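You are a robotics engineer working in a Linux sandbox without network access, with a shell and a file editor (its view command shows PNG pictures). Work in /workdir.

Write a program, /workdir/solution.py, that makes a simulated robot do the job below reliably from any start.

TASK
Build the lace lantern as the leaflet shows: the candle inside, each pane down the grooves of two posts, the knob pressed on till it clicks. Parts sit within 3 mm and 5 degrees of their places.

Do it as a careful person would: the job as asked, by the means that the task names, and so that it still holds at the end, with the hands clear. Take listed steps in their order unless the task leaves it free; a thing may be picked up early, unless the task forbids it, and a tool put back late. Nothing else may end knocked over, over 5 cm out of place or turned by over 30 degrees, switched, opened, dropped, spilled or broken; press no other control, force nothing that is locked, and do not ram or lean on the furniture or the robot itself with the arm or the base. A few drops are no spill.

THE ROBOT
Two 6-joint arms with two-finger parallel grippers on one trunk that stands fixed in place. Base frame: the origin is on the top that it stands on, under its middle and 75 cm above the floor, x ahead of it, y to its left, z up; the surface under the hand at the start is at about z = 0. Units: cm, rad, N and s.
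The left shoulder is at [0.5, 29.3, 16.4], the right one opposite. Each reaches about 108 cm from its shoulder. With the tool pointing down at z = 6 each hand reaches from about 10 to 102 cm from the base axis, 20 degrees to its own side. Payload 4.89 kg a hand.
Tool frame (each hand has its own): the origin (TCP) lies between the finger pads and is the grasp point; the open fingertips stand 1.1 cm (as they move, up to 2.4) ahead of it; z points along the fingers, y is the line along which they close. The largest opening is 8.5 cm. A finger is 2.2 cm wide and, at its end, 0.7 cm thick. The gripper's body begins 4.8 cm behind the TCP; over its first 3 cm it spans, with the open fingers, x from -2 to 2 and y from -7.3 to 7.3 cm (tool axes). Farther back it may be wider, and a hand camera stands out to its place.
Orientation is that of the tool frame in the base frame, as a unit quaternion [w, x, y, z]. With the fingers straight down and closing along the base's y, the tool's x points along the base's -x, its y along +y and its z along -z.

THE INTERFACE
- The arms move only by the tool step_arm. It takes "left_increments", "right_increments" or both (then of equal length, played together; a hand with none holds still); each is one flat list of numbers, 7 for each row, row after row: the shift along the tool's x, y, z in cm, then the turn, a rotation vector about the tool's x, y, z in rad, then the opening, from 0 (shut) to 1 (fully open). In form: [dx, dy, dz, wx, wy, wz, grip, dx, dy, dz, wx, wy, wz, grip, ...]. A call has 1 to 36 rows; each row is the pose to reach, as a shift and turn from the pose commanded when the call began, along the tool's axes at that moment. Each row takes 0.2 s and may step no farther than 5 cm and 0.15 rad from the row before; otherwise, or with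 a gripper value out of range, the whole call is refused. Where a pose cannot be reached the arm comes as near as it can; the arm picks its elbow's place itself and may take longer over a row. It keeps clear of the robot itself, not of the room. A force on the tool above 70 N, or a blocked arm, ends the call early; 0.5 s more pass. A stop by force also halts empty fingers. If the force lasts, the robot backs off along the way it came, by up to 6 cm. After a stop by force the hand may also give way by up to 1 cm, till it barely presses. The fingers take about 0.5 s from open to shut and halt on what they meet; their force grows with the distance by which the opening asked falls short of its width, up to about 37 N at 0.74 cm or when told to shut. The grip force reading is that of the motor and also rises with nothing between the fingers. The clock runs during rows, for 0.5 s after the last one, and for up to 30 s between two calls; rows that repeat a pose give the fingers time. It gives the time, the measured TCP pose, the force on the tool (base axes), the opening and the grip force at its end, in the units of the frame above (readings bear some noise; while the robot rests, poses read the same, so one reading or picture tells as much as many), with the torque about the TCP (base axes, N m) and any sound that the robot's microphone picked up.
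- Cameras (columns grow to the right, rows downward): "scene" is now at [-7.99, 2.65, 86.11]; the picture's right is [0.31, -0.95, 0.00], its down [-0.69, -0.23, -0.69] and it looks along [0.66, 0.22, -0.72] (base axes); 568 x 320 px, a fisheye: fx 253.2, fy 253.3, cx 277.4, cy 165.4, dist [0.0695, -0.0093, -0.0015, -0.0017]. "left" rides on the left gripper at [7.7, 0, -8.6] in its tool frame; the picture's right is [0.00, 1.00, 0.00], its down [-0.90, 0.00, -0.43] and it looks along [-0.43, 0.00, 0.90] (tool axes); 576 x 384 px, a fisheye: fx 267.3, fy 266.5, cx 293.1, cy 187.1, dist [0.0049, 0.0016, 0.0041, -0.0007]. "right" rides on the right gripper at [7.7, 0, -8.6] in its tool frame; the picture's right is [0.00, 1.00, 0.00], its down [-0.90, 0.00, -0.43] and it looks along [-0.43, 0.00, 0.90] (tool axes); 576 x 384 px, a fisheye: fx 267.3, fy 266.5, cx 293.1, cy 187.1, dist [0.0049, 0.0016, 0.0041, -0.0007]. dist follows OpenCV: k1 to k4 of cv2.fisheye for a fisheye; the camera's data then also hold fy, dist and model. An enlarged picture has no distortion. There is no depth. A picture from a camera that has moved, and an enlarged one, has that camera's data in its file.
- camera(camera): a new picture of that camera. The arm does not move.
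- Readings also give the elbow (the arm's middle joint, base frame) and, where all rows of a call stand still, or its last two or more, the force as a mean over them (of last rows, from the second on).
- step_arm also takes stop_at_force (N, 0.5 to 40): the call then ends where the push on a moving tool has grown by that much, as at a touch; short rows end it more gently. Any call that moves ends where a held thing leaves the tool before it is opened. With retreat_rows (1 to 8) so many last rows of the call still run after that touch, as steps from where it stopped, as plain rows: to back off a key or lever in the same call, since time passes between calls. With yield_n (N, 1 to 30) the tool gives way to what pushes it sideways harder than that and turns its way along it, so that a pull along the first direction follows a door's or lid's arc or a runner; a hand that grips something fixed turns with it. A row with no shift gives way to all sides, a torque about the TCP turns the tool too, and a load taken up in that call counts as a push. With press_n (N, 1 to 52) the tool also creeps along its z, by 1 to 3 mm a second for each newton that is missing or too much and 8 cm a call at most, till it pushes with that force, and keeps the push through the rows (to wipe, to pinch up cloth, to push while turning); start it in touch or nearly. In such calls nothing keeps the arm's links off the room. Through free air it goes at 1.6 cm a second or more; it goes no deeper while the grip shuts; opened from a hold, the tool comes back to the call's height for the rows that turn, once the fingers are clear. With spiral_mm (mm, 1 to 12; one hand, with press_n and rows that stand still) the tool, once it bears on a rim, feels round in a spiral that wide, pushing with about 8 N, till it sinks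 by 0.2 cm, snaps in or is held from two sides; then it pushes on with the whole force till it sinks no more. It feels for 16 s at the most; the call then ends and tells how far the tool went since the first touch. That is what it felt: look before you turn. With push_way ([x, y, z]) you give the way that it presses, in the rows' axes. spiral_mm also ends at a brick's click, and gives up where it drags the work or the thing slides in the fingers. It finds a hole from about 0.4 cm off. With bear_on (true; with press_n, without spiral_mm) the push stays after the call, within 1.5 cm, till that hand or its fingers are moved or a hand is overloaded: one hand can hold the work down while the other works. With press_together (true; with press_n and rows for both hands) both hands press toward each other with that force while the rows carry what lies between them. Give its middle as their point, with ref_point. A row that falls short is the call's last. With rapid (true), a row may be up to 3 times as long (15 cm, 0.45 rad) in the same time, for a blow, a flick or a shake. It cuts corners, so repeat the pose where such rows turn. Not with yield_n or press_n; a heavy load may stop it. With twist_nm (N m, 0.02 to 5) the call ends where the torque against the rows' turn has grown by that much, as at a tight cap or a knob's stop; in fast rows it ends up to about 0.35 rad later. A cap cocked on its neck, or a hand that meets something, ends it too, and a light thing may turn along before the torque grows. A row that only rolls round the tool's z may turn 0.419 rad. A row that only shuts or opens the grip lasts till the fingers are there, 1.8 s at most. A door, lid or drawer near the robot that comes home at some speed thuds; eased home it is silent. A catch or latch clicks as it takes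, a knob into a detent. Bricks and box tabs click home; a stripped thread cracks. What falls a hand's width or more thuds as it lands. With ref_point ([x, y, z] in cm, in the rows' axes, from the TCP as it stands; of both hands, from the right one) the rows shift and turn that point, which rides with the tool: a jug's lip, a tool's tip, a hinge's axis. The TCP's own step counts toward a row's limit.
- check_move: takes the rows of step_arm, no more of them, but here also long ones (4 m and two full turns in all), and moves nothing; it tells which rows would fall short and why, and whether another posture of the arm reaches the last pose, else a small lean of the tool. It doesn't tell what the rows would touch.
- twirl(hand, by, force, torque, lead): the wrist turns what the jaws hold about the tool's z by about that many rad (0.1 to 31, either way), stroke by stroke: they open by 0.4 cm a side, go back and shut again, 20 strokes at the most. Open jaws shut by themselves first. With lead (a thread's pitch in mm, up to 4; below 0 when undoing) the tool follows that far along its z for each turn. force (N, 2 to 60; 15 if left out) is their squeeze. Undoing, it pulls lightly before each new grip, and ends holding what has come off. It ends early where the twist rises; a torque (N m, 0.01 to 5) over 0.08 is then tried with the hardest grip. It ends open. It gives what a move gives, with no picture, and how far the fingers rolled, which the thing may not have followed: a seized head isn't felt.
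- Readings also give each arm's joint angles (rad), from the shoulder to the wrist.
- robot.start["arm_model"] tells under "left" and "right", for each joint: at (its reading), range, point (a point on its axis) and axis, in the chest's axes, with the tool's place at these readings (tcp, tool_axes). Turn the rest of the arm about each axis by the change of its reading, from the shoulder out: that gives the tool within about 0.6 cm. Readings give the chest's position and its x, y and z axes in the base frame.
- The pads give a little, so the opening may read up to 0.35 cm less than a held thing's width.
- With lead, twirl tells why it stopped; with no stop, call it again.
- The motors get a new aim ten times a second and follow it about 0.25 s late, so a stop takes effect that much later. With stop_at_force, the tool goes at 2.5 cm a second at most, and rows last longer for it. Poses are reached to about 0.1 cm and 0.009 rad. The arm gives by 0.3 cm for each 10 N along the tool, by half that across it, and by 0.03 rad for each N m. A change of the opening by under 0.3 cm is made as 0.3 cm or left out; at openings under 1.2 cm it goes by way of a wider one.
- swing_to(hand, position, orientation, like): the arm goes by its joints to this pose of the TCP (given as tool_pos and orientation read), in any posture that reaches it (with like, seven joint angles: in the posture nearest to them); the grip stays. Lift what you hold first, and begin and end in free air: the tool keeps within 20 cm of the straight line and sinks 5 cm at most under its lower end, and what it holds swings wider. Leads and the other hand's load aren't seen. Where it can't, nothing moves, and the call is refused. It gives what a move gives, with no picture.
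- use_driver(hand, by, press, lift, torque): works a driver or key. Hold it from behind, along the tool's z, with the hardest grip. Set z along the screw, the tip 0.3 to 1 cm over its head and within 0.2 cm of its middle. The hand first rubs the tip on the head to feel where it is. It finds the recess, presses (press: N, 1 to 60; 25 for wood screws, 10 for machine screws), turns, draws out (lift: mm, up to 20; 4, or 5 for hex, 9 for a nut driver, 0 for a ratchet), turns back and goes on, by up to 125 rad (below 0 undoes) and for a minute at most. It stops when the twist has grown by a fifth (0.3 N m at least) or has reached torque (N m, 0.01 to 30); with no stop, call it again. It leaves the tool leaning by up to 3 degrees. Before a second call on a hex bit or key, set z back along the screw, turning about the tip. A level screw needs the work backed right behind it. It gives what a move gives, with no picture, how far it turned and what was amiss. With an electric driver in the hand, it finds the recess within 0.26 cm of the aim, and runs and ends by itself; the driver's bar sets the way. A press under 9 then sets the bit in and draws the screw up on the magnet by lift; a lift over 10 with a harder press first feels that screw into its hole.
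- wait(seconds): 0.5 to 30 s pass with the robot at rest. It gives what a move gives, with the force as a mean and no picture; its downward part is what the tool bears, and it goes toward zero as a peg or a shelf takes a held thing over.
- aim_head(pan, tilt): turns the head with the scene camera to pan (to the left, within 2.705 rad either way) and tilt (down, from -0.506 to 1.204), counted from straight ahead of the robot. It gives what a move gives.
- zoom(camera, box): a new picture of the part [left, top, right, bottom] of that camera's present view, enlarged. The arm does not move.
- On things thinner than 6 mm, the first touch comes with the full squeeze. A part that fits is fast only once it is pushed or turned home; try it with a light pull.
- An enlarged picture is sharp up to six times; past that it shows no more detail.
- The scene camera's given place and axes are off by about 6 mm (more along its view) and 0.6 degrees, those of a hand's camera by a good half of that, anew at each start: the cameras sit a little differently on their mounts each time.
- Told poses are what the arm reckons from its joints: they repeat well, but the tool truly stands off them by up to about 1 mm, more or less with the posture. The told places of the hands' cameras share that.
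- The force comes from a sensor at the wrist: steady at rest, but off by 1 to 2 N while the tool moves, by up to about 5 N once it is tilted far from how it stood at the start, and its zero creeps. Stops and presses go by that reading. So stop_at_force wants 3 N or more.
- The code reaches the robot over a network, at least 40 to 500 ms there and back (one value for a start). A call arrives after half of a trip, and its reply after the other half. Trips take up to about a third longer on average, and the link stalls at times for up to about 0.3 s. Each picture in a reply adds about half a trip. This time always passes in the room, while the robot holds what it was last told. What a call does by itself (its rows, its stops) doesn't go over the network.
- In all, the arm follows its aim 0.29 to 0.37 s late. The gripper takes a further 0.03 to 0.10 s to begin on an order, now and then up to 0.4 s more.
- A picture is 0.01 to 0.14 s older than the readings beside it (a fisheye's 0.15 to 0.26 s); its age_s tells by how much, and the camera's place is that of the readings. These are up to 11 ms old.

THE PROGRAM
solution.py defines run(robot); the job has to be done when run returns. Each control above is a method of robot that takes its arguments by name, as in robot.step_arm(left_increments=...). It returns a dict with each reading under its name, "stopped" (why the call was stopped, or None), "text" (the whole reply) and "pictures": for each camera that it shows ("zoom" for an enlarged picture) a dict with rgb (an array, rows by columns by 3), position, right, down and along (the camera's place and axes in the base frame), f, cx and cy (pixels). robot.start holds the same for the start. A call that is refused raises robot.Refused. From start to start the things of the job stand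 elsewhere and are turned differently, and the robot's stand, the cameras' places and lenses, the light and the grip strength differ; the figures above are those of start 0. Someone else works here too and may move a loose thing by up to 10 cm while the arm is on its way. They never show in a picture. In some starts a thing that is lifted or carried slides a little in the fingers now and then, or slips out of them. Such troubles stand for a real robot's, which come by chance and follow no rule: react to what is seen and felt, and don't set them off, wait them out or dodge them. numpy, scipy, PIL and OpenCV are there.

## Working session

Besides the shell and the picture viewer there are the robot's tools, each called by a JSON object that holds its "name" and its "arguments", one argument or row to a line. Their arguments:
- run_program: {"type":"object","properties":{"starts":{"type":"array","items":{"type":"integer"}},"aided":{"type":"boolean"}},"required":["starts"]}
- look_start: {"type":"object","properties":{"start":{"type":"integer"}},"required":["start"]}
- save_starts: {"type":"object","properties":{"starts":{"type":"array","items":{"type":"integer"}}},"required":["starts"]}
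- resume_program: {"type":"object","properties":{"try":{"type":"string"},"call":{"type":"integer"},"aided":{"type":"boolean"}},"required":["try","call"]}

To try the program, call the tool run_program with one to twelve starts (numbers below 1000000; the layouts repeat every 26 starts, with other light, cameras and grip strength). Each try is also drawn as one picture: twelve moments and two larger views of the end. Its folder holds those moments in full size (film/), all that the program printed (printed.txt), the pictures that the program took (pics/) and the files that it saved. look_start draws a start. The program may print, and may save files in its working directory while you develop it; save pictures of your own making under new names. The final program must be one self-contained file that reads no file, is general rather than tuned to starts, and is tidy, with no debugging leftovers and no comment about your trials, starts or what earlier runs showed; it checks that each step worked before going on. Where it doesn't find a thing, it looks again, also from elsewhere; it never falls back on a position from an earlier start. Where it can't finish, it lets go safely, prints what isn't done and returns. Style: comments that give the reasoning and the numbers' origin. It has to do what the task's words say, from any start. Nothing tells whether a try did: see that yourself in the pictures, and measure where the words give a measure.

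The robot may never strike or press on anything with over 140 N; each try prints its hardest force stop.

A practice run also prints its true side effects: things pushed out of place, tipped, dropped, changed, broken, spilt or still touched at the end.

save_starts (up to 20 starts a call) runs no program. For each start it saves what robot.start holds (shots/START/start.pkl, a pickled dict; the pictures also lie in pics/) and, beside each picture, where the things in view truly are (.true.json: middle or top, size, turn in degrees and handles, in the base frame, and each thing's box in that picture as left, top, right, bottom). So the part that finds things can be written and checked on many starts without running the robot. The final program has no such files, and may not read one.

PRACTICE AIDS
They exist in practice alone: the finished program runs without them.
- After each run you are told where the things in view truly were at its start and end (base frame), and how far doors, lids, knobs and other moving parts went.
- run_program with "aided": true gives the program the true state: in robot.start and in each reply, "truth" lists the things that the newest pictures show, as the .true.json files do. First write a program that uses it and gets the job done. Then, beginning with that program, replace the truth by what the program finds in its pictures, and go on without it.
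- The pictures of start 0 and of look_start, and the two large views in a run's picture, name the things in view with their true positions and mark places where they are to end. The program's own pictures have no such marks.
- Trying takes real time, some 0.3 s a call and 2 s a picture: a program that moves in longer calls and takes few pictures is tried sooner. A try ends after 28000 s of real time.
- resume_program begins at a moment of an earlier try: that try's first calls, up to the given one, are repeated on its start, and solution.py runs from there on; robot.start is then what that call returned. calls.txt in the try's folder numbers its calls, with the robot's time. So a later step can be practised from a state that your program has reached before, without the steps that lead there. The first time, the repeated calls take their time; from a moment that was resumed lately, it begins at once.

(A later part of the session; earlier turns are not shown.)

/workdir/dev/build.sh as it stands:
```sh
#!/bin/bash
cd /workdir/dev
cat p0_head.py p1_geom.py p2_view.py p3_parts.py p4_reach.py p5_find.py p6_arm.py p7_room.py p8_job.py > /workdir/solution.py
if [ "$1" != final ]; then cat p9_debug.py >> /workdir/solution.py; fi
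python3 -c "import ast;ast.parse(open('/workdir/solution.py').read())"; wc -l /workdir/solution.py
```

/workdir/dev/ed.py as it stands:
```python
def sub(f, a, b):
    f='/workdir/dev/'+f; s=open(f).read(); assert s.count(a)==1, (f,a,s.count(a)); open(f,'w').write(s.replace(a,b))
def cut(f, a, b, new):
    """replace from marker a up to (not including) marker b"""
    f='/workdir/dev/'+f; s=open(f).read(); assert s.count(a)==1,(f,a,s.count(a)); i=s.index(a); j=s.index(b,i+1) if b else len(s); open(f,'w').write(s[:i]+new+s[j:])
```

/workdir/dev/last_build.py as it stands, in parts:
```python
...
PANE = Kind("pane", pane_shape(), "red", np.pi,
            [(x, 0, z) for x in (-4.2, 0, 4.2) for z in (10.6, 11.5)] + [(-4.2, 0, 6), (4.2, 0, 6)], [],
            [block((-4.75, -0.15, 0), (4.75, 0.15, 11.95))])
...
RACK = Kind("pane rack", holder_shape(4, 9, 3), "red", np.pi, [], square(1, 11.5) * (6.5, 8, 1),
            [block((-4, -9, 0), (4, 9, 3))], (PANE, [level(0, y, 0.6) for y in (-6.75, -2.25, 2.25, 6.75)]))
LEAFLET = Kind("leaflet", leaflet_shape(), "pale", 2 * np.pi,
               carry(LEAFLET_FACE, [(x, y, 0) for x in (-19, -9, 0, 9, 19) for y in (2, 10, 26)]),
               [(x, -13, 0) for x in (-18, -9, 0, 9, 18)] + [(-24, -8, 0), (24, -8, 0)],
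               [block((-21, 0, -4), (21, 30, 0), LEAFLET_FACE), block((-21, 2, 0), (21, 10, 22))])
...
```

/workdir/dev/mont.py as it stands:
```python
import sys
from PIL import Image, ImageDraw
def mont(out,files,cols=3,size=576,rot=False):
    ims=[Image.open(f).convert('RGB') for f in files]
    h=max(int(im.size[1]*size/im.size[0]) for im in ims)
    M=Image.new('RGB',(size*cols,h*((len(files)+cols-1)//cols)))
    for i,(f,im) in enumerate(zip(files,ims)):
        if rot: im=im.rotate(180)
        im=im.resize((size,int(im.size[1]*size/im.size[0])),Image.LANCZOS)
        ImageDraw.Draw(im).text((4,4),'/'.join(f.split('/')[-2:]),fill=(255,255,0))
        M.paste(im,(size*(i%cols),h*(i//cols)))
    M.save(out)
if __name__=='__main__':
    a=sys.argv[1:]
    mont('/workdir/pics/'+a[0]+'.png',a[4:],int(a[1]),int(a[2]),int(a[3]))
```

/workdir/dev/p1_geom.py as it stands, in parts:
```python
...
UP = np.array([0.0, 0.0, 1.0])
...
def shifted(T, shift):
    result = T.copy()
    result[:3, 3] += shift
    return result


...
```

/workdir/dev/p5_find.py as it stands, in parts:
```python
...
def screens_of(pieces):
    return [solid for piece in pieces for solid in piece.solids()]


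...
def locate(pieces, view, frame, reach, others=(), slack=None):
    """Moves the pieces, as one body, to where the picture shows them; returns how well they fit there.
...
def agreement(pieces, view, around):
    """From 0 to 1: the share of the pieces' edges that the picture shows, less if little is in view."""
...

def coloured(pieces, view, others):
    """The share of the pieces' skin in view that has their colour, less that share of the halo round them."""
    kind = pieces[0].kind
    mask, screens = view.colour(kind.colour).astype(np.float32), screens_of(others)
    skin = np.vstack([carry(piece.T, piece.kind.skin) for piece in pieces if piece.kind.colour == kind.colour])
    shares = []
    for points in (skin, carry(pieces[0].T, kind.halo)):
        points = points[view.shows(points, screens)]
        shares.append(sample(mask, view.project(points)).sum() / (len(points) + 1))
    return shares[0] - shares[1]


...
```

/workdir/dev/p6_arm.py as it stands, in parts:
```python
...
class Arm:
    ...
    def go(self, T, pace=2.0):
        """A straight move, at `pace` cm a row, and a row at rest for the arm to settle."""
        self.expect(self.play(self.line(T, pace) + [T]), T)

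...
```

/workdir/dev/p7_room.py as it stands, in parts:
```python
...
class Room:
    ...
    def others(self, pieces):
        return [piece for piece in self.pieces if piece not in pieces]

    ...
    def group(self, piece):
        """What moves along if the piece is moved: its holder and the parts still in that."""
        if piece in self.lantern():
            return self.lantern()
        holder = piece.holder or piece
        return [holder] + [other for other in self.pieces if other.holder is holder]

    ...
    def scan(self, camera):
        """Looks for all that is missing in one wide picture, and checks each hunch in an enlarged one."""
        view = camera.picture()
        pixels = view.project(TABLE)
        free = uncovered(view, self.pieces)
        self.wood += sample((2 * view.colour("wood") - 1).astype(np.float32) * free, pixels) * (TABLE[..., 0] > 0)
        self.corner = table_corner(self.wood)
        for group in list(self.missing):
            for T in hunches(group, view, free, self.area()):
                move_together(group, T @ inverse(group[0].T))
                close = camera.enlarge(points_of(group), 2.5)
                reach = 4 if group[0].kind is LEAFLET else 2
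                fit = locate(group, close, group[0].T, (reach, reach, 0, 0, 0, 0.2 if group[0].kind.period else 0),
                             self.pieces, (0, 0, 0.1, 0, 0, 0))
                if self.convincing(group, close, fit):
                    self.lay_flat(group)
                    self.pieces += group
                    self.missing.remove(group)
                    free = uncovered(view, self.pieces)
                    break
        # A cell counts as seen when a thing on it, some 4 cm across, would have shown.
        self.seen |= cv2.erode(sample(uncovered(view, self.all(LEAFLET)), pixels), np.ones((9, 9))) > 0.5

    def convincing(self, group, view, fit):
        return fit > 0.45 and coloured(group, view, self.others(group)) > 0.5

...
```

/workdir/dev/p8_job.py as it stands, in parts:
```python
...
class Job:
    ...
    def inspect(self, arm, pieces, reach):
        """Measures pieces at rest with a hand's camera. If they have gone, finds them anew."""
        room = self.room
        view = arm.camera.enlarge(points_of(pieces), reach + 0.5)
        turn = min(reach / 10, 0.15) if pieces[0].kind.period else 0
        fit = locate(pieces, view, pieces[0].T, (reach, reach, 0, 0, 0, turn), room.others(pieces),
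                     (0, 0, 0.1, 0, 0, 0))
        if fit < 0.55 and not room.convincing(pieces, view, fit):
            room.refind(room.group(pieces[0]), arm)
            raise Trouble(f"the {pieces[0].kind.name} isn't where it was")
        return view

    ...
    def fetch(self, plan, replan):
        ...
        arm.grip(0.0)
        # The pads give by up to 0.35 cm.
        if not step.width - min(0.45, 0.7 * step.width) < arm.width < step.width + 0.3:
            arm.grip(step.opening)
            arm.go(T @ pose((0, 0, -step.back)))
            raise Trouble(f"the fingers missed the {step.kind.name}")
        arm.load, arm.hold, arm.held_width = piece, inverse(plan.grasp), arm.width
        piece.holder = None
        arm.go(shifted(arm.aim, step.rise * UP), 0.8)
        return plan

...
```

View /workdir/pics/m1.png

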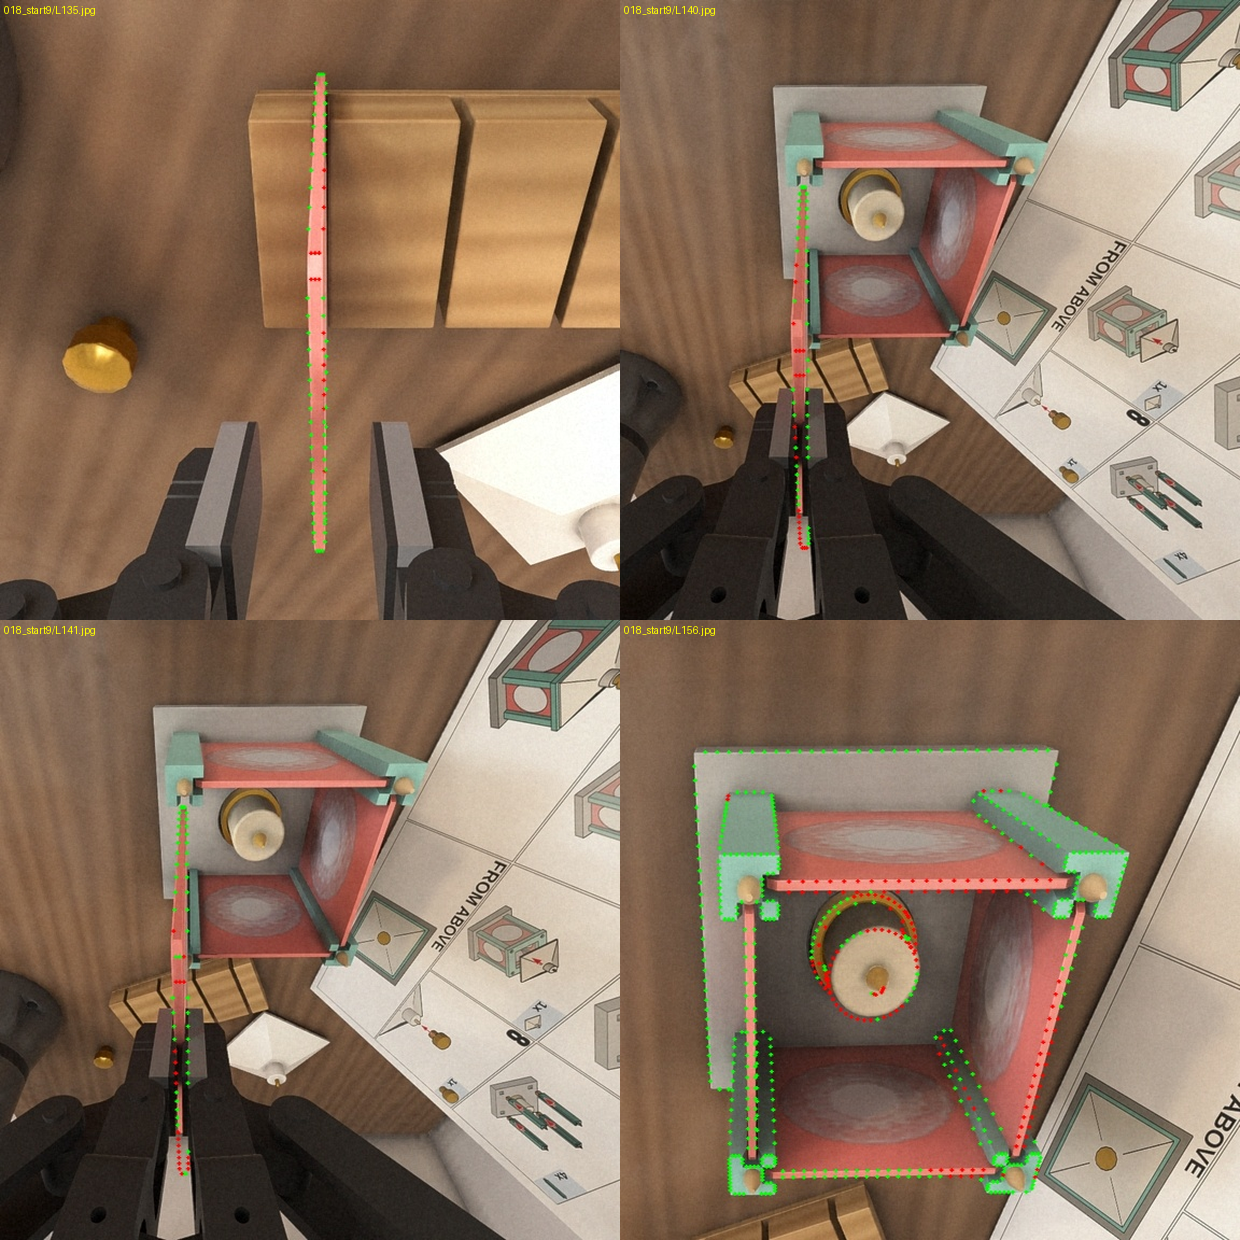

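```bash
cd /workdir/dev; python3 -c "import mujoco" 2>&1 | tail -1; cat > e1.py <<'EOF'
from ed import *
sub('p5_find.py','''def coloured(pieces, view, others):''','''def locate_standing(pieces, view, reach, others):
    """Like locate, for a group that stands on the table within `reach` cm of where it is thought to be."""
    turn = min(reach / 10, 0.2) if pieces[0].kind.period else 0
    fit = locate(pieces, view, pieces[0].T, (reach, reach, 0, 0, 0, turn), others, (0, 0, 0.1, 0, 0, 0))
    if pieces[0].kind is RACK and fit > 0.2:
        # Panes may lean by 3 degrees in their slots, each its own way, which misleads a fit of the whole.
        locate(pieces[:1], view, pieces[0].T, (0.4, 0.7, 0, 0, 0, 0.02), [*others, *pieces[1:]])
        for pane in pieces[1:]:
            locate_pane(pane, view, [*others, *(piece for piece in pieces if piece is not pane)])
        fit = agreement(pieces, view, screens_of(others))
    return fit


def locate_pane(pane, view, others):
    return locate([pane], view, shifted(pane.T, 10 * UP), (0.3, 0.4, 0, 0.06, 0, 0), others, (0, 0, 0.1, 0, 0, 0.03))


def coloured(pieces, view, others):''')
sub('p7_room.py','''                reach = 4 if group[0].kind is LEAFLET else 2
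                fit = locate(group, close, group[0].T, (reach, reach, 0, 0, 0, 0.2 if group[0].kind.period else 0),
                             self.pieces, (0, 0, 0.1, 0, 0, 0))
''','''                fit = locate_standing(group, close, 4 if group[0].kind is LEAFLET else 2, self.pieces)
''')
sub('p7_room.py','''        return fit > 0.45 and coloured(group, view, self.others(group)) > 0.5''','''        return fit > 0.45 and coloured(group, view, self.others(group)) > 0.5 or fit > 0.55 and group[0] in self.pieces''')
sub('p8_job.py','''        turn = min(reach / 10, 0.15) if pieces[0].kind.period else 0
        fit = locate(pieces, view, pieces[0].T, (reach, reach, 0, 0, 0, turn), room.others(pieces),
                     (0, 0, 0.1, 0, 0, 0))
        if fit < 0.55 and not room.convincing(pieces, view, fit):''','''        if pieces[0].kind is PANE:
            fit = locate_pane(pieces[0], view, room.others(pieces))
        else:
            fit = locate_standing(pieces, view, reach, room.others(pieces))
        if not room.convincing(pieces, view, fit):''')
sub('p8_job.py','''arm.go(shifted(arm.aim, step.rise * UP), 0.8)''','''arm.go(shifted(arm.aim, step.rise * piece.T[:3, 2]), 0.8)''')
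EOF
python3 e1.py && ./build.sh
```

```text
1804 /workdir/solution.py
```

{"name": "run_program", "arguments": {
  "starts": [6,8,10,11,12,13,14,15,16,17,18,19]
}}

```text
start 6: the program ran to its end; ended at 155 s after 129 calls; force stops 0; side effects: none; picture: runs/019_start6/film.png
truly, at the start (base frame, cm): lantern base middle [17.1, -19.0, 1.1], turned -3.0 degrees; candle cup middle [9.3, 3.8, 0.9], turned 158.0 degrees; flameless candle middle [45.8, 26.7, 3.2], turned 77.0 degrees; corner post middle [23.4, 4.3, 8.0], turned -67.0 degrees; lace pane middle [31.5, -34.3, 6.6], turned -46.0 degrees; corner post middle [28.9, 6.7, 8.0], turned 23.0 degrees; lace pane middle [34.7, -31.1, 6.6], turned -46.0 degrees; corner post middle [25.7, -1.2, 8.0], turned -67.0 degrees; lace pane middle [38.0, -28.0, 6.6], turned -46.0 degrees; corner post middle [31.3, 1.2, 8.0], turned -157.0 degrees; lace pane middle [41.2, -24.9, 6.6], turned -46.0 degrees; top frame middle [39.5, 9.6, 0.6], turned -75.0 degrees; lantern roof middle [30.1, -59.0, 3.5], turned -42.0 degrees; roof knob middle [33.9, -46.0, 1.6], turned 24.0 degrees; leaflet middle [61.5, -9.4, 13.3], turned -87.0 degrees; post board middle [27.3, 2.7, 1.1], turned -67.0 degrees
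truly, at the end (base frame, cm): lantern base middle [17.1, -19.0, 1.1], turned -3.0 degrees; candle cup middle [13.5, 12.5, 0.9], turned 127.0 degrees; flameless candle middle [45.8, 26.7, 3.2], turned 77.0 degrees; corner post middle [23.4, 4.3, 8.0], turned -67.0 degrees; lace pane middle [31.5, -34.3, 6.6], turned -46.0 degrees; corner post middle [28.9, 6.7, 8.0], turned 23.0 degrees; lace pane middle [34.7, -31.1, 6.6], turned -46.0 degrees; corner post middle [25.7, -1.2, 8.0], turned -67.0 degrees; lace pane middle [38.0, -28.0, 6.6], turned -46.0 degrees; corner post middle [31.3, 1.2, 8.0], turned -157.0 degrees; lace pane middle [41.2, -24.9, 6.6], turned -46.0 degrees; top frame middle [39.5, 9.6, 0.6], turned -75.0 degrees; lantern roof middle [30.1, -59.0, 3.5], turned -42.0 degrees; roof knob middle [33.9, -46.0, 1.6], turned 24.0 degrees; post board middle [27.3, 2.7, 1.1], turned -67.0 degrees; yellow spool middle [12.7, 50.3, 1.1], turned -79.0 degrees
Trying again: the cup has been moved.
Trying again: the cup moved between two pictures.
Trying again: the cup has been moved.
Trying again: the cup has been moved.
Not done: no arm can bring the roof to the lantern.
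END real 123 cpu 16 pics 55

start 8: the program ran to its end; ended at 475 s after 331 calls; force stops 0; side effects: none; picture: runs/019_start8/film.png
truly, at the start (base frame, cm): lantern base middle [19.6, -19.0, 1.1], turned 117.0 degrees; candle cup middle [26.4, 21.0, 0.9], turned 163.0 degrees; flameless candle middle [12.2, 9.7, 3.2], turned 70.0 degrees; corner post middle [25.0, 3.5, 8.0], turned -77.0 degrees; lace pane middle [29.2, -31.5, 6.6], turned -89.0 degrees; corner post middle [30.8, 4.8, 8.0], turned 13.0 degrees; lace pane middle [33.7, -31.4, 6.6], turned -89.0 degrees; corner post middle [26.3, -2.4, 8.0], turned -77.0 degrees; lace pane middle [38.2, -31.3, 6.6], turned -89.0 degrees; corner post middle [32.1, -1.1, 8.0], turned -167.0 degrees; lace pane middle [42.7, -31.3, 6.6], turned -89.0 degrees; top frame middle [41.7, 6.0, 0.6], turned -79.0 degrees; lantern roof middle [42.5, -52.4, 3.5], turned -82.0 degrees; roof knob middle [27.6, -41.9, 1.6], turned -76.0 degrees; post board middle [28.6, 1.2, 1.1], turned -77.0 degrees; leaflet middle [62.7, -13.5, 13.3], turned -84.0 degrees
truly, at the end (base frame, cm): lantern base middle [19.6, -19.0, 1.1], turned 117.0 degrees; candle cup middle [19.6, -19.0, 2.5], turned 130.0 degrees; flameless candle middle [19.7, -19.0, 5.6], turned 68.0 degrees; corner post middle [26.6, -21.3, 8.0], turned 117.0 degrees; lace pane middle [24.2, -16.6, 8.2], turned -63.0 degrees; corner post middle [17.3, -26.1, 8.0], turned 27.0 degrees; lace pane middle [21.9, -23.7, 8.2], turned -153.0 degrees; corner post middle [12.6, -16.8, 8.0], turned -63.0 degrees; lace pane middle [17.2, -14.4, 8.2], turned -152.0 degrees; corner post middle [21.8, -12.0, 8.0], turned -153.0 degrees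; lace pane middle [14.9, -21.4, 8.2], turned -64.0 degrees; top frame middle [19.6, -19.0, 14.8], turned -153.0 degrees; lantern roof middle [19.6, -19.0, 18.1], turned -63.0 degrees; roof knob middle [19.6, -19.0, 22.2], turned -79.0 degrees; pane rack middle [35.3, -31.4, 1.5], turned -89.0 degrees; post board middle [28.6, 1.1, 1.1], turned -78.0 degrees
The lantern is built.
END real 338 cpu 27 pics 98

start 10: the program ran to its end; ended at 494 s after 331 calls; force stops 0; side effects: none; picture: runs/019_start10/film.png
truly, at the start (base frame, cm): lantern base middle [30.5, -4.2, 1.1], turned -79.0 degrees; candle cup middle [19.0, 28.9, 0.9], turned -175.0 degrees; flameless candle middle [41.5, 34.0, 3.2], turned 111.0 degrees; corner post middle [12.2, 13.3, 8.0], turned -46.0 degrees; lace pane middle [17.1, -24.5, 6.6], turned -60.0 degrees; corner post middle [16.5, 17.5, 8.0], turned 44.0 degrees; lace pane middle [21.0, -22.3, 6.6], turned -60.0 degrees; corner post middle [16.4, 9.0, 8.0], turned -46.0 degrees; lace pane middle [24.9, -20.0, 6.6], turned -60.0 degrees; corner post middle [20.7, 13.2, 8.0], turned -136.0 degrees; lace pane middle [28.8, -17.7, 6.6], turned -60.0 degrees; top frame middle [38.2, 16.6, 0.6], turned -79.0 degrees; lantern roof middle [37.3, -42.4, 3.5], turned 120.0 degrees; roof knob middle [43.5, -22.1, 1.6], turned 140.0 degrees; leaflet middle [59.0, 4.8, 13.3], turned -84.0 degrees
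truly, at the end (base frame, cm): lantern base middle [30.5, -4.2, 1.1], turned -79.0 degrees; flameless candle middle [30.7, -4.3, 5.6], turned 92.0 degrees; corner post middle [36.6, -8.4, 8.0], turned 101.0 degrees; lace pane middle [31.5, -9.4, 8.2], turned 11.0 degrees; corner post middle [26.4, -10.3, 8.0], turned 11.0 degrees; lace pane middle [29.5, 0.8, 8.2], turned 11.0 degrees; corner post middle [24.4, -0.1, 8.0], turned -79.0 degrees; lace pane middle [25.5, -5.2, 8.2], turned -79.0 degrees; corner post middle [34.6, 1.9, 8.0], turned -169.0 degrees; lace pane middle [35.7, -3.3, 8.2], turned -79.0 degrees; top frame middle [30.6, -4.3, 14.8], turned -79.0 degrees; lantern roof middle [30.5, -4.3, 18.1], turned 101.0 degrees; roof knob middle [30.5, -4.3, 22.2], turned 150.0 degrees; pane rack middle [22.8, -21.3, 1.5], turned -60.0 degrees; post board middle [16.4, 13.1, 1.1], turned -46.0 degrees; leaflet middle [59.0, 4.8, 13.3], turned -84.0 degrees
Trying again: the cup isn't where it was.
Trying again: the pane rack isn't where it was.
The lantern is built.
END real 332 cpu 29 pics 90

start 11: the program ran to its end; ended at 544 s after 342 calls; force stops 0; side effects: none; picture: runs/019_start11/film.png
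truly, at the start (base frame, cm): lantern base middle [27.0, -7.8, 1.1], turned -79.0 degrees; candle cup middle [17.9, 34.8, 0.9], turned -159.0 degrees; flameless candle middle [43.3, 29.6, 3.2], turned -10.0 degrees; corner post middle [14.8, 16.6, 8.0], turned -90.0 degrees; lace pane middle [14.8, -24.7, 6.6], turned -102.0 degrees; corner post middle [20.8, 16.6, 8.0], turned 0.0 degrees; lace pane middle [19.2, -25.7, 6.6], turned -102.0 degrees; corner post middle [14.8, 10.6, 8.0], turned -90.0 degrees; lace pane middle [23.6, -26.7, 6.6], turned -102.0 degrees; corner post middle [20.8, 10.6, 8.0], turned 180.0 degrees; lace pane middle [28.0, -27.7, 6.6], turned -102.0 degrees; top frame middle [34.6, 13.1, 0.6], turned -79.0 degrees; lantern roof middle [38.7, -34.5, 3.5], turned -138.0 degrees; roof knob middle [25.6, -38.7, 1.6], turned 76.0 degrees; leaflet middle [57.1, -1.6, 13.3], turned -77.0 degrees; pane rack middle [21.2, -26.1, 1.5], turned -102.0 degrees
truly, at the end (base frame, cm): lantern base middle [27.0, -7.8, 1.1], turned -79.0 degrees; candle cup middle [27.0, -7.8, 2.5], turned -178.0 degrees; flameless candle middle [27.1, -7.9, 5.6], turned -28.0 degrees; corner post middle [22.8, -13.8, 8.0], turned 11.0 degrees; lace pane middle [28.0, -12.8, 8.2], turned -169.0 degrees; corner post middle [20.9, -3.6, 8.0], turned -79.0 degrees; lace pane middle [21.9, -8.8, 8.2], turned -80.0 degrees; corner post middle [31.1, -1.7, 8.0], turned -169.0 degrees; lace pane middle [32.1, -6.8, 8.2], turned -78.0 degrees; top frame middle [27.0, -7.8, 14.8], turned -79.0 degrees; lantern roof middle [26.9, -7.8, 18.1], turned -79.0 degrees; roof knob middle [26.9, -7.8, 22.2], turned 147.0 degrees; pane rack middle [21.0, -26.1, 1.5], turned -103.0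 degrees; post board middle [17.8, 13.5, 1.1], turned -90.0 degrees; leaflet middle [57.1, -1.6, 13.3], turned -77.0 degrees
The lantern is built.
END real 410 cpu 28 pics 85

start 12: the program ran to its end; ended at 588 s after 334 calls; force stops 0; side effects: none; picture: runs/019_start12/film.png
truly, at the start (base frame, cm): lantern base middle [13.7, -10.7, 1.1], turned 41.0 degrees; candle cup middle [29.9, 30.0, 0.9], turned -146.0 degrees; flameless candle middle [7.1, 24.0, 3.2], turned -151.0 degrees; corner post middle [17.3, 10.4, 8.0], turned -68.0 degrees; lace pane middle [30.7, -28.7, 6.6], turned -42.0 degrees; corner post middle [22.9, 12.7, 8.0], turned 22.0 degrees; lace pane middle [33.7, -25.4, 6.6], turned -42.0 degrees; corner post middle [19.6, 4.9, 8.0], turned -68.0 degrees; lace pane middle [36.7, -22.0, 6.6], turned -42.0 degrees; corner post middle [25.1, 7.1, 8.0], turned -158.0 degrees; lace pane middle [39.7, -18.7, 6.6], turned -42.0 degrees; top frame middle [38.5, 2.0, 0.6], turned -77.0 degrees; lantern roof middle [41.4, -43.9, 3.5], turned -80.0 degrees; roof knob middle [49.6, -32.4, 1.6], turned -95.0 degrees; leaflet middle [60.3, -4.8, 13.3], turned -78.0 degrees; pane rack middle [35.2, -23.7, 1.5], turned -42.0 degrees
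truly, at the end (base frame, cm): lantern base middle [13.7, -10.7, 1.1], turned 41.0 degrees; candle cup middle [13.7, -10.8, 2.5], turned 135.0 degrees; flameless candle middle [13.6, -10.8, 5.6], turned -170.0 degrees; corner post middle [6.3, -10.3, 8.0], turned -49.0 degrees; lace pane middle [9.7, -14.2, 8.2], turned -49.0 degrees; corner post middle [13.2, -18.1, 8.0], turned 42.0 degrees; lace pane middle [10.2, -6.9, 8.2], turned -139.0 degrees; corner post middle [14.1, -3.4, 8.0], turned -139.0 degrees; corner post middle [21.0, -11.2, 8.0], turned 131.0 degrees; lace pane middle [17.5, -7.2, 8.2], turned -49.0 degrees; top frame middle [13.6, -10.7, 14.8], turned -139.0 degrees; lantern roof middle [13.7, -10.7, 18.1], turned -138.0 degrees; roof knob middle [13.7, -10.7, 22.2], turned -112.0 degrees; post board middle [21.2, 8.8, 1.1], turned -68.0 degrees; pane rack middle [35.3, -23.6, 1.5], turned -42.0 degrees
The lantern is built.
END real 381 cpu 25 pics 88

start 13: the program ran to its end; ended at 509 s after 313 calls; force stops 0; side effects: ln roof is still touched; picture: runs/019_start13/film.png
truly, at the start (base frame, cm): lantern base middle [30.5, 2.8, 1.1], turned -79.0 degrees; candle cup middle [18.3, 32.6, 0.9], turned -80.0 degrees; flameless candle middle [49.4, 42.6, 3.2], turned 179.0 degrees; corner post middle [13.6, 18.9, 8.0], turned -98.0 degrees; lace pane middle [29.8, -24.8, 6.6], turned -48.0 degrees; corner post middle [19.5, 18.1, 8.0], turned -8.0 degrees; lace pane middle [33.1, -21.8, 6.6], turned -48.0 degrees; corner post middle [12.7, 13.0, 8.0], turned -98.0 degrees; lace pane middle [36.5, -18.8, 6.6], turned -48.0 degrees; corner post middle [18.7, 12.1, 8.0], turned 172.0 degrees; lace pane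 middle [39.8, -15.7, 6.6], turned -48.0 degrees; top frame middle [38.2, 23.7, 0.6], turned -79.0 degrees; lantern roof middle [23.2, -38.4, 3.5], turned -178.0 degrees; roof knob middle [35.4, -32.1, 1.6], turned -103.0 degrees; leaflet middle [58.1, 5.2, 13.3], turned -81.0 degrees; pane rack middle [34.8, -20.3, 1.5], turned -48.0 degrees
truly, at the end (base frame, cm): lantern base middle [30.5, 2.8, 1.1], turned -79.0 degrees; candle cup middle [30.5, 2.9, 2.5], turned -99.0 degrees; corner post middle [36.6, -1.3, 8.0], turned 101.0 degrees; lace pane middle [35.5, 3.8, 8.2], turned -79.0 degrees; corner post middle [26.4, -3.3, 8.0], turned 11.0 degrees; lace pane middle [31.5, -2.3, 8.2], turned 11.0 degrees; corner post middle [24.4, 6.9, 8.0], turned -79.0 degrees; lace pane middle [29.5, 7.9, 8.2], turned 11.0 degrees; corner post middle [34.6, 8.9, 8.0], turned -169.0 degrees; lace pane middle [25.4, 1.8, 8.2], turned -78.0 degrees; top frame middle [30.5, 2.9, 14.8], turned -79.0 degrees; lantern roof middle [30.5, 2.8, 22.5], turned -170.0 degrees; roof knob middle [35.4, -32.1, 1.6], turned -103.0 degrees; post board middle [16.2, 15.5, 1.1], turned -98.0 degrees; leaflet middle [58.1, 5.2, 13.3], turned -81.0 degrees; pane rack middle [34.8, -20.3, 1.5], turned -48.0 degrees
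Trying again: the lantern isn't where it was.
Not done: the lantern isn't where it was.
END real 348 cpu 26 pics 84

start 14: the program ran to its end; ended at 624 s after 540 calls; force stops 0; side effects: none; picture: runs/019_start14/film.png
truly, at the start (base frame, cm): lantern base middle [30.5, -11.3, 1.1], turned -79.0 degrees; candle cup middle [34.1, 30.9, 0.9], turned 179.0 degrees; flameless candle middle [9.2, 15.6, 3.2], turned 80.0 degrees; corner post middle [14.8, 8.4, 8.0], turned -83.0 degrees; lace pane middle [32.9, -26.6, 6.6], turned -95.0 degrees; corner post middle [20.8, 9.2, 8.0], turned 7.0 degrees; lace pane middle [37.4, -26.9, 6.6], turned -95.0 degrees; corner post middle [15.6, 2.5, 8.0], turned -83.0 degrees; lace pane middle [41.9, -27.3, 6.6], turned -95.0 degrees; corner post middle [21.5, 3.3, 8.0], turned -173.0 degrees; lace pane middle [46.4, -27.6, 6.6], turned -95.0 degrees; top frame middle [38.2, 9.6, 0.6], turned -79.0 degrees; lantern roof middle [44.6, -47.1, 3.5], turned -134.0 degrees; roof knob middle [25.5, -35.4, 1.6], turned -151.0 degrees; leaflet middle [59.7, -1.7, 13.3], turned -73.0 degrees; pane rack middle [39.7, -27.1, 1.5], turned -95.0 degrees
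truly, at the end (base frame, cm): lantern base middle [30.5, -11.3, 1.1], turned -79.0 degrees; candle cup middle [30.6, -11.3, 2.5], turned 161.0 degrees; flameless candle middle [30.5, -11.3, 5.6], turned 30.0 degrees; corner post middle [24.4, -7.2, 8.0], turned -79.0 degrees; lace pane middle [32.9, -26.6, 6.6], turned -95.0 degrees; corner post middle [26.4, -17.4, 8.0], turned 11.0 degrees; lace pane middle [25.4, -12.2, 8.2], turned -79.0 degrees; corner post middle [36.6, -15.4, 8.0], turned 101.0 degrees; lace pane middle [35.6, -10.3, 8.2], turned -79.0 degrees; corner post middle [34.6, -5.2, 8.0], turned -169.0 degrees; lace pane middle [46.4, -27.6, 6.6], turned -95.0 degrees; top frame middle [38.2, 9.6, 0.6], turned -79.0 degrees; lantern roof middle [44.6, -47.1, 3.5], turned -134.0 degrees; roof knob middle [25.5, -35.4, 1.6], turned -151.0 degrees
Trying again: the pane rack isn't where it was.
Trying again: the pane rack isn't where it was.
Trying again: the pane rack isn't where it was.
Trying again: the pane rack isn't where it was.
Not done: can't find the pane rack.
END real 503 cpu 81 pics 289

start 15: the program ran to its end; ended at 228 s after 189 calls; force stops 0; side effects: none; picture: runs/019_start15/film.png
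truly, at the start (base frame, cm): lantern base middle [16.1, -13.9, 1.1], turned -41.0 degrees; candle cup middle [14.5, 2.7, 0.9], turned -80.0 degrees; flameless candle middle [38.3, 38.5, 3.2], turned -74.0 degrees; corner post middle [17.5, 16.6, 8.0], turned -63.0 degrees; lace pane middle [30.6, -26.6, 6.6], turned -84.0 degrees; corner post middle [22.9, 19.4, 8.0], turned 27.0 degrees; lace pane middle [35.0, -26.2, 6.6], turned -84.0 degrees; corner post middle [20.3, 11.3, 8.0], turned -63.0 degrees; lace pane middle [39.5, -25.7, 6.6], turned -84.0 degrees; corner post middle [25.6, 14.0, 8.0], turned -153.0 degrees; lace pane middle [44.0, -25.3, 6.6], turned -84.0 degrees; top frame middle [38.2, 16.6, 0.6], turned -79.0 degrees; lantern roof middle [59.9, -40.3, 3.5], turned -47.0 degrees; roof knob middle [16.6, -38.3, 1.6], turned 9.0 degrees; leaflet middle [60.2, -0.8, 13.3], turned -81.0 degrees; pane rack middle [37.3, -26.0, 1.5], turned -84.0 degrees
truly, at the end (base frame, cm): lantern base middle [16.1, -13.9, 1.1], turned -41.0 degrees; candle cup middle [16.2, -13.9, 2.5], turned -92.0 degrees; flameless candle middle [16.3, -13.9, 5.6], turned -145.0 degrees; corner post middle [17.4, 16.6, 8.0], turned -63.0 degrees; lace pane middle [30.6, -26.6, 6.6], turned -84.0 degrees; corner post middle [16.7, -21.3, 8.0], turned 49.0 degrees; lace pane middle [35.0, -26.2, 6.6], turned -84.0 degrees; corner post middle [23.5, -13.4, 8.0], turned 140.0 degrees; lace pane middle [39.5, -25.7, 6.6], turned -84.0 degrees; corner post middle [15.6, -6.6, 8.0], turned -131.0 degrees; lace pane middle [44.0, -25.3, 6.6], turned -84.0 degrees; top frame middle [38.2, 16.6, 0.6], turned -79.0 degrees; lantern roof middle [59.9, -40.3, 3.5], turned -47.0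 degrees; roof knob middle [16.6, -38.3, 1.6], turned 9.0 degrees; post board middle [21.5, 15.3, 1.1], turned -63.0 degrees
Trying again: the post board isn't where it was.
Trying again: the post board isn't where it was.
Trying again: the post board isn't where it was.
Trying again: the post board isn't where it was.
Trying again: the post board isn't where it was.
Not done: five tries at the post failed.
END real 181 cpu 20 pics 81

start 16: the program ran to its end; ended at 469 s after 325 calls; force stops 0; side effects: none; picture: runs/019_start16/film.png
truly, at the start (base frame, cm): lantern base middle [30.5, -4.2, 1.1], turned -79.0 degrees; candle cup middle [23.7, 37.4, 0.9], turned 127.0 degrees; flameless candle middle [9.3, 6.1, 3.2], turned -159.0 degrees; corner post middle [18.7, 18.6, 8.0], turned -88.0 degrees; lace pane middle [28.9, -27.2, 6.6], turned -44.0 degrees; corner post middle [24.6, 18.8, 8.0], turned 2.0 degrees; lace pane middle [32.0, -24.0, 6.6], turned -44.0 degrees; corner post middle [18.9, 12.6, 8.0], turned -88.0 degrees; lace pane middle [35.2, -20.8, 6.6], turned -44.0 degrees; corner post middle [24.9, 12.8, 8.0], turned -178.0 degrees; lace pane middle [38.3, -17.6, 6.6], turned -44.0 degrees; top frame middle [38.2, 16.6, 0.6], turned -79.0 degrees; lantern roof middle [46.3, -33.5, 3.5], turned -128.0 degrees; roof knob middle [15.5, -11.8, 1.6], turned 140.0 degrees; leaflet middle [57.8, 6.0, 13.3], turned -88.0 degrees; post board middle [21.8, 15.7, 1.1], turned -88.0 degrees
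truly, at the end (base frame, cm): lantern base middle [30.5, -4.2, 1.1], turned -79.0 degrees; candle cup middle [30.5, -4.3, 2.5], turned 19.0 degrees; corner post middle [36.6, -8.3, 8.0], turned 101.0 degrees; lace pane middle [25.4, -5.2, 8.2], turned -79.0 degrees; corner post middle [26.4, -10.3, 8.0], turned 11.0 degrees; lace pane middle [35.6, -3.2, 8.2], turned -79.0 degrees; corner post middle [24.4, -0.1, 8.0], turned -80.0 degrees; lace pane middle [31.5, -9.4, 8.2], turned 11.0 degrees; corner post middle [34.6, 1.9, 8.0], turned -170.0 degrees; lace pane middle [29.5, 0.8, 8.2], turned 11.0 degrees; top frame middle [30.5, -4.2, 14.8], turned -79.0 degrees; lantern roof middle [30.4, -4.2, 18.1], turned -79.0 degrees; roof knob middle [30.4, -4.2, 22.2], turned 121.0 degrees; pane rack middle [33.6, -22.4, 1.5], turned -44.0 degrees; post board middle [21.8, 15.7, 1.1], turned -88.0 degrees; leaflet middle [57.8, 6.0, 13.3], turned -88.0 degrees
Trying again: the candle needs another plan.
The lantern is built.
END real 322 cpu 30 pics 88

start 17: the program ran to its end; ended at 345 s after 216 calls; force stops 0; side effects: ln pane is still touched; picture: runs/019_start17/film.png
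truly, at the start (base frame, cm): lantern base middle [30.5, -11.3, 1.1], turned -79.0 degrees; candle cup middle [32.9, 32.1, 0.9], turned 149.0 degrees; flameless candle middle [26.4, 18.5, 3.2], turned 35.0 degrees; corner post middle [17.1, 11.5, 8.0], turned -106.0 degrees; lace pane middle [34.8, -32.0, 6.6], turned -75.0 degrees; corner post middle [22.9, 9.8, 8.0], turned -16.0 degrees; lace pane middle [39.2, -30.8, 6.6], turned -75.0 degrees; corner post middle [15.4, 5.7, 8.0], turned -106.0 degrees; lace pane middle [43.5, -29.7, 6.6], turned -75.0 degrees; corner post middle [21.2, 4.1, 8.0], turned 164.0 degrees; lace pane middle [47.9, -28.5, 6.6], turned -75.0 degrees; top frame middle [38.2, 9.6, 0.6], turned -79.0 degrees; lantern roof middle [44.9, -52.1, 3.5], turned 132.0 degrees; roof knob middle [23.3, -39.2, 1.6], turned 22.0 degrees; leaflet middle [59.6, -1.1, 13.3], turned -73.0 degrees; pane rack middle [41.3, -30.2, 1.5], turned -75.0 degrees
truly, at the end (base frame, cm): lantern base middle [30.5, -11.3, 1.1], turned -79.0 degrees; candle cup middle [30.6, -11.3, 2.5], turned 130.0 degrees; flameless candle middle [30.5, -11.2, 5.6], turned 17.0 degrees; corner post middle [26.4, -17.4, 8.0], turned 11.0 degrees; lace pane middle [34.9, -32.0, 6.6], turned -75.0 degrees; corner post middle [24.4, -7.2, 8.0], turned -79.0 degrees; lace pane middle [35.6, -10.3, 8.2], turned -79.0 degrees; corner post middle [34.6, -5.2, 8.0], turned -169.0 degrees; lace pane middle [26.2, -6.7, 21.5], turned 11.0 degrees; corner post middle [36.6, -15.4, 8.0], turned 101.0 degrees; lace pane middle [25.4, -12.3, 8.2], turned -79.0 degrees; top frame middle [38.2, 9.6, 0.6], turned -79.0 degrees; lantern roof middle [44.9, -52.1, 3.5], turned 132.0 degrees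; roof knob middle [23.3, -39.2, 1.6], turned 22.0 degrees; post board middle [19.2, 7.8, 1.1], turned -106.0 degrees; leaflet middle [59.6, -1.1, 13.3], turned -73.0 degrees
Trying again: the pane doesn't show in the hand.
Not done: the pane doesn't show in the hand.
END real 232 cpu 21 pics 67

start 18: the program ran to its end; ended at 304 s after 243 calls; force stops 0; side effects: ln pane is still touched; picture: runs/019_start18/film.png
truly, at the start (base frame, cm): lantern base middle [17.8, -10.5, 1.1], turned 25.0 degrees; candle cup middle [16.5, 27.7, 0.9], turned 19.0 degrees; flameless candle middle [2.8, 15.7, 3.2], turned -152.0 degrees; corner post middle [18.9, 16.5, 8.0], turned -66.0 degrees; lace pane middle [31.7, -22.3, 6.6], turned -62.0 degrees; corner post middle [24.4, 18.9, 8.0], turned 24.0 degrees; lace pane middle [35.6, -20.2, 6.6], turned -62.0 degrees; corner post middle [21.3, 11.0, 8.0], turned -66.0 degrees; lace pane middle [39.6, -18.1, 6.6], turned -62.0 degrees; corner post middle [26.8, 13.4, 8.0], turned -156.0 degrees; lace pane middle [43.6, -15.9, 6.6], turned -62.0 degrees; top frame middle [38.2, 16.6, 0.6], turned -79.0 degrees; lantern roof middle [53.8, -33.1, 3.5], turned 126.0 degrees; roof knob middle [21.9, -37.6, 1.6], turned 128.0 degrees; leaflet middle [61.0, 2.2, 13.3], turned -77.0 degrees
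truly, at the end (base frame, cm): lantern base middle [17.8, -10.5, 1.1], turned 25.0 degrees; candle cup middle [17.9, -10.5, 2.5], turned 45.0 degrees; flameless candle middle [18.0, -10.5, 5.6], turned -157.0 degrees; corner post middle [10.9, -7.9, 8.0], turned -65.0 degrees; lace pane middle [22.6, -8.2, 8.2], turned -65.0 degrees; corner post middle [15.3, -17.4, 8.0], turned 26.0 degrees; lace pane middle [13.1, -12.6, 8.2], turned -65.0 degrees; corner post middle [24.7, -13.0, 8.0], turned 115.0 degrees; lace pane middle [19.8, -14.9, 21.1], turned -155.0 degrees; corner post middle [20.3, -3.6, 8.0], turned -155.0 degrees; lace pane middle [43.6, -15.9, 6.6], turned -62.0 degrees; top frame middle [38.2, 16.6, 0.6], turned -79.0 degrees; lantern roof middle [53.8, -33.1, 3.5], turned 126.0 degrees; roof knob middle [21.9, -37.6, 1.6], turned 128.0 degrees; pane rack middle [37.6, -19.1, 1.5], turned -62.0 degrees; post board middle [22.8, 15.2, 1.1], turned -66.0 degrees
Trying again: the post board isn't where it was.
Trying again: the pane doesn't show in the hand.
Not done: the pane doesn't show in the hand.
END real 227 cpu 22 pics 77

start 19: the program ran to its end; ended at 237 s after 187 calls; force stops 0; side effects: ln pane is still touched; picture: runs/019_start19/film.png
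truly, at the start (base frame, cm): lantern base middle [23.0, -4.8, 1.1], turned -50.0 degrees; candle cup middle [-0.3, 25.4, 0.9], turned 115.0 degrees; flameless candle middle [12.2, 29.6, 3.2], turned 118.0 degrees; corner post middle [10.7, 9.9, 8.0], turned -48.0 degrees; lace pane middle [20.3, -31.0, 6.6], turned -49.0 degrees; corner post middle [15.1, 13.9, 8.0], turned 42.0 degrees; lace pane middle [23.7, -28.0, 6.6], turned -49.0 degrees; corner post middle [14.7, 5.4, 8.0], turned -48.0 degrees; lace pane middle [27.1, -25.1, 6.6], turned -49.0 degrees; corner post middle [19.2, 9.4, 8.0], turned -138.0 degrees; lace pane middle [30.5, -22.1, 6.6], turned -49.0 degrees; top frame middle [28.9, 24.8, 0.6], turned 122.0 degrees; lantern roof middle [43.7, -31.4, 3.5], turned 24.0 degrees; roof knob middle [7.3, -4.9, 1.6], turned 47.0 degrees; leaflet middle [54.2, 1.8, 13.3], turned -79.0 degrees; pane rack middle [25.4, -26.5, 1.5], turned -49.0 degrees
truly, at the end (base frame, cm): lantern base middle [23.0, -4.8, 1.1], turned -50.0 degrees; candle cup middle [23.1, -4.8, 2.5], turned 64.0 degrees; flameless candle middle [23.1, -4.9, 5.6], turned 127.0 degrees; corner post middle [30.3, -5.5, 8.0], turned 130.0 degrees; lace pane middle [20.3, -30.9, 6.6], turned -49.0 degrees; corner post middle [22.4, -12.1, 8.0], turned 40.0 degrees; lace pane middle [23.8, -28.0, 6.6], turned -49.0 degrees; corner post middle [15.7, -4.1, 8.0], turned -50.0 degrees; lace pane middle [27.2, -25.0, 6.6], turned -49.0 degrees; corner post middle [23.7, 2.5, 8.0], turned -141.0 degrees; lace pane middle [27.3, -1.6, 21.4], turned -50.0 degrees; top frame middle [28.9, 24.8, 0.6], turned 122.0 degrees; lantern roof middle [43.7, -31.4, 3.5], turned 24.0 degrees; roof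 knob middle [7.3, -4.9, 1.6], turned 47.0 degrees; post board middle [14.9, 9.7, 1.1], turned -48.0 degrees; leaflet middle [54.2, 1.8, 13.3], turned -79.0 degrees
Trying again: the pane doesn't show in the hand.
Not done: the pane doesn't show in the hand.
END real 180 cpu 20 pics 54
```

```bash
cd /workdir/runs; for s in 17 18 19 13; do echo "== $s"; tail -11 019_start$s/log.txt | cut -c1-160 | head -9; done
```

```text
== 17
 327.0 c206   loc#142 p65 pane rackx1 fit 0.61 col 0.00 d [ 0.01 -0.03  0.  ] [ 0.  0. -4.] -> [41.42 -30.20 -0.16 yaw 105.2 tilt 0.0]
 327.0 c206   loc#143 p65 panex1 fit 0.64 col 0.89 d [-0.01  0.    0.1 ] [1. 0. 4.] -> [43.57 -29.67 0.60 yaw 105.5 tilt 0.1]
 327.0 c206   loc#144 p65 panex1 fit 0.60 col 0.89 d [-0.   -0.01  0.  ] [-4.  0.  1.] -> [34.84 -32.01 0.38 yaw 105.1 tilt 0.1]
 329.9 c209   loc#145 p66 panex1 fit 0.56 col 0.89 d [ 0.01 -0.   -0.08] [-3. -0. -3.] -> [43.60 -29.65 0.69 yaw 105.3 tilt 0.0]
 338.2 c213   go left [ 0.02  0.01 -0.03] [2.4  5.09 3.2 ] w 0.28 f [-0.8 -0.6 -0.1]
 338.2 c213 build_in pane right slot 2 width 0.28 [29.54 -6.13 13.08 yaw 11.4 tilt 0.0]
 344.3 c216   loc#146 p67 panex1 fit 0.23 col 0.49 d [ 0.02 -0.    0.01] [-0.  0. -7.] -> [29.54 -6.00 18.55 yaw -168.3 tilt 0.5]
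 344.3 c216   loc#147 p67 panex1 fit 0.31 col 0.54 d [ 0.22 -0.01  0.42] [-0. 37. -1.] -> [30.13 -5.87 18.14 yaw -168.2 tilt 2.2]
 344.3 c216 Trying again: the pane doesn't show in the hand.
== 18
 297.2 c238 build_in pane left slot 0 width 0.28 [19.91 -15.10 13.08 yaw 25.0 tilt 0.0]
 301.9 c241   loc#144 p76 panex1 fit 0.21 col 0.34 d [-0.02  0.06 -0.03] [-0.  1. 12.] -> [19.93 -15.14 18.41 yaw 24.4 tilt 0.4]
 301.9 c241   loc#145 p76 panex1 fit 0.35 col 0.00 d [-0.13  0.05 -0.67] [-2. -4. -8.] -> [19.80 -15.26 19.08 yaw 24.9 tilt 0.5]
 301.9 c241   loc#146 p76 basex9 fit 0.66 col 0.66 d [-0.05  0.03 -0.  ] [0. 0. 0.] -> [17.66 -10.39 -0.00 yaw 25.0 tilt 0.0]
 301.9 c241   loc#147 p76 basex9 fit 0.66 col 0.66 d [-0.  0.  0.] [ 0. -0.  0.] -> [17.65 -10.39 -0.00 yaw 25.0 tilt 0.0]
 304.1 c242   go left [-0.02  0.06 -0.02] [ 1.08 -1.44  0.05] w 0.28 f [0.1 0.6 0.1]
 304.1 c243   loc#148 p77 panex1 fit 0.34 col 0.00 d [0.03 0.02 0.03] [-1. -0. -3.] -> [19.89 -15.05 15.85 yaw 25.2 tilt 0.1]
 304.1 c243   loc#149 p77 panex1 fit 0.37 col 0.00 d [ 0.41 -0.01 -0.21] [ 2. -9. -4.] -> [20.17 -14.89 16.06 yaw 25.4 tilt 0.5]
 304.1 c243 Trying again: the pane doesn't show in the hand.
== 19
 231.5 c182 build_in pane right slot 1 width 0.29 [27.09 -1.50 13.08 yaw 129.3 tilt 0.0]
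 235.1 c185   loc#111 p53 panex1 fit 0.19 col 0.45 d [ 0.05 -0.06  0.02] [ 2. -0. -3.] -> [27.05 -1.49 18.38 yaw 129.6 tilt 0.1]
 235.1 c185   loc#112 p53 panex1 fit 0.38 col 0.22 d [ 0.23 -0.04 -0.5 ] [2. 4. 3.] -> [26.83 -1.32 18.88 yaw 129.4 tilt 0.2]
 235.1 c185   loc#113 p53 basex7 fit 0.66 col 0.77 d [-0.07 -0.01 -0.  ] [-0. -0.  0.] -> [23.02 -4.85 0.00 yaw 39.3 tilt 0.0]
 235.1 c185   loc#114 p53 basex7 fit 0.66 col 0.77 d [-0.01 -0.   -0.  ] [-0. -0.  0.] -> [23.01 -4.86 0.00 yaw 39.4 tilt 0.0]
 237.2 c186   go left [ 0.02 -0.02  0.05] [1.43 2.46 0.79] w 0.29 f [ 0.4 -0.8  0.4]
 237.2 c187   loc#115 p54 panex1 fit 0.34 col 0.23 d [-0.02 -0.02 -0.  ] [-0.  1. -1.] -> [27.09 -1.59 15.95 yaw 129.4 tilt 0.1]
 237.2 c187   loc#116 p54 panex1 fit 0.38 col 0.11 d [ 0.24  0.   -0.55] [ 1. 37. 10.] -> [26.70 -1.13 16.52 yaw 128.8 tilt 2.0]
 237.2 c187 Trying again: the pane doesn't show in the hand.
== 13
 494.8 c303   loc#185 p82 roofx1 fit 0.75 col 0.95 d [0.53 0.35 0.04] [ 0.  0. -0.] -> [23.16 -38.54 0.04 yaw 2.3 tilt 0.0]
 497.3 c306   loc#186 p83 roofx1 fit 0.74 col 0.94 d [0.01 0.   0.03] [0. 0. 0.] -> [23.17 -38.54 0.03 yaw 2.3 tilt 0.0]
 504.6 c310   go left [ 0.02  0.01 -0.06] [-0.84 -1.81  2.16] w 2.55 f [-1.   1.5 -1.2]
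 504.6 c310 build_in roof left slot 0 width 2.55 [30.68 3.10 21.20 yaw -123.8 tilt 14.3]
 508.9 c313   loc#187 p84 roofx1 fit 0.75 col 0.71 d [ 0.02 -0.05  0.04] [-4.  2.  5.] -> [30.49 2.72 19.00 yaw 10.5 tilt 0.3]
 508.9 c313   loc#188 p84 roofx1 fit 0.75 col 0.72 d [-0.   -0.01  0.  ] [-1.  1. -0.] -> [30.49 2.72 19.00 yaw 10.5 tilt 0.3]
 508.9 c313   loc#189 p84 basex12 fit 0.00 col 0.00 d [-0.  0.  0.] [0. 0. 0.] -> [30.46 2.78 -0.00 yaw 11.2 tilt 0.0]
 508.9 c313   loc#190 p84 basex12 fit 0.04 col 0.00 d [-0.91 -1.03  0.  ] [  0.   0. -29.] -> [29.77 1.60 0.00 yaw 9.6 tilt 0.0]
 508.9 c313 Trying again: the lantern isn't where it was.
```

```bash
cd /workdir; python3 dev/mont.py m1 2 640 0 runs/019_start17/L146.jpg runs/019_start18/L144.jpg runs/019_start19/L111.jpg runs/019_start13/L187.jpg
```

```text
(no output)
```

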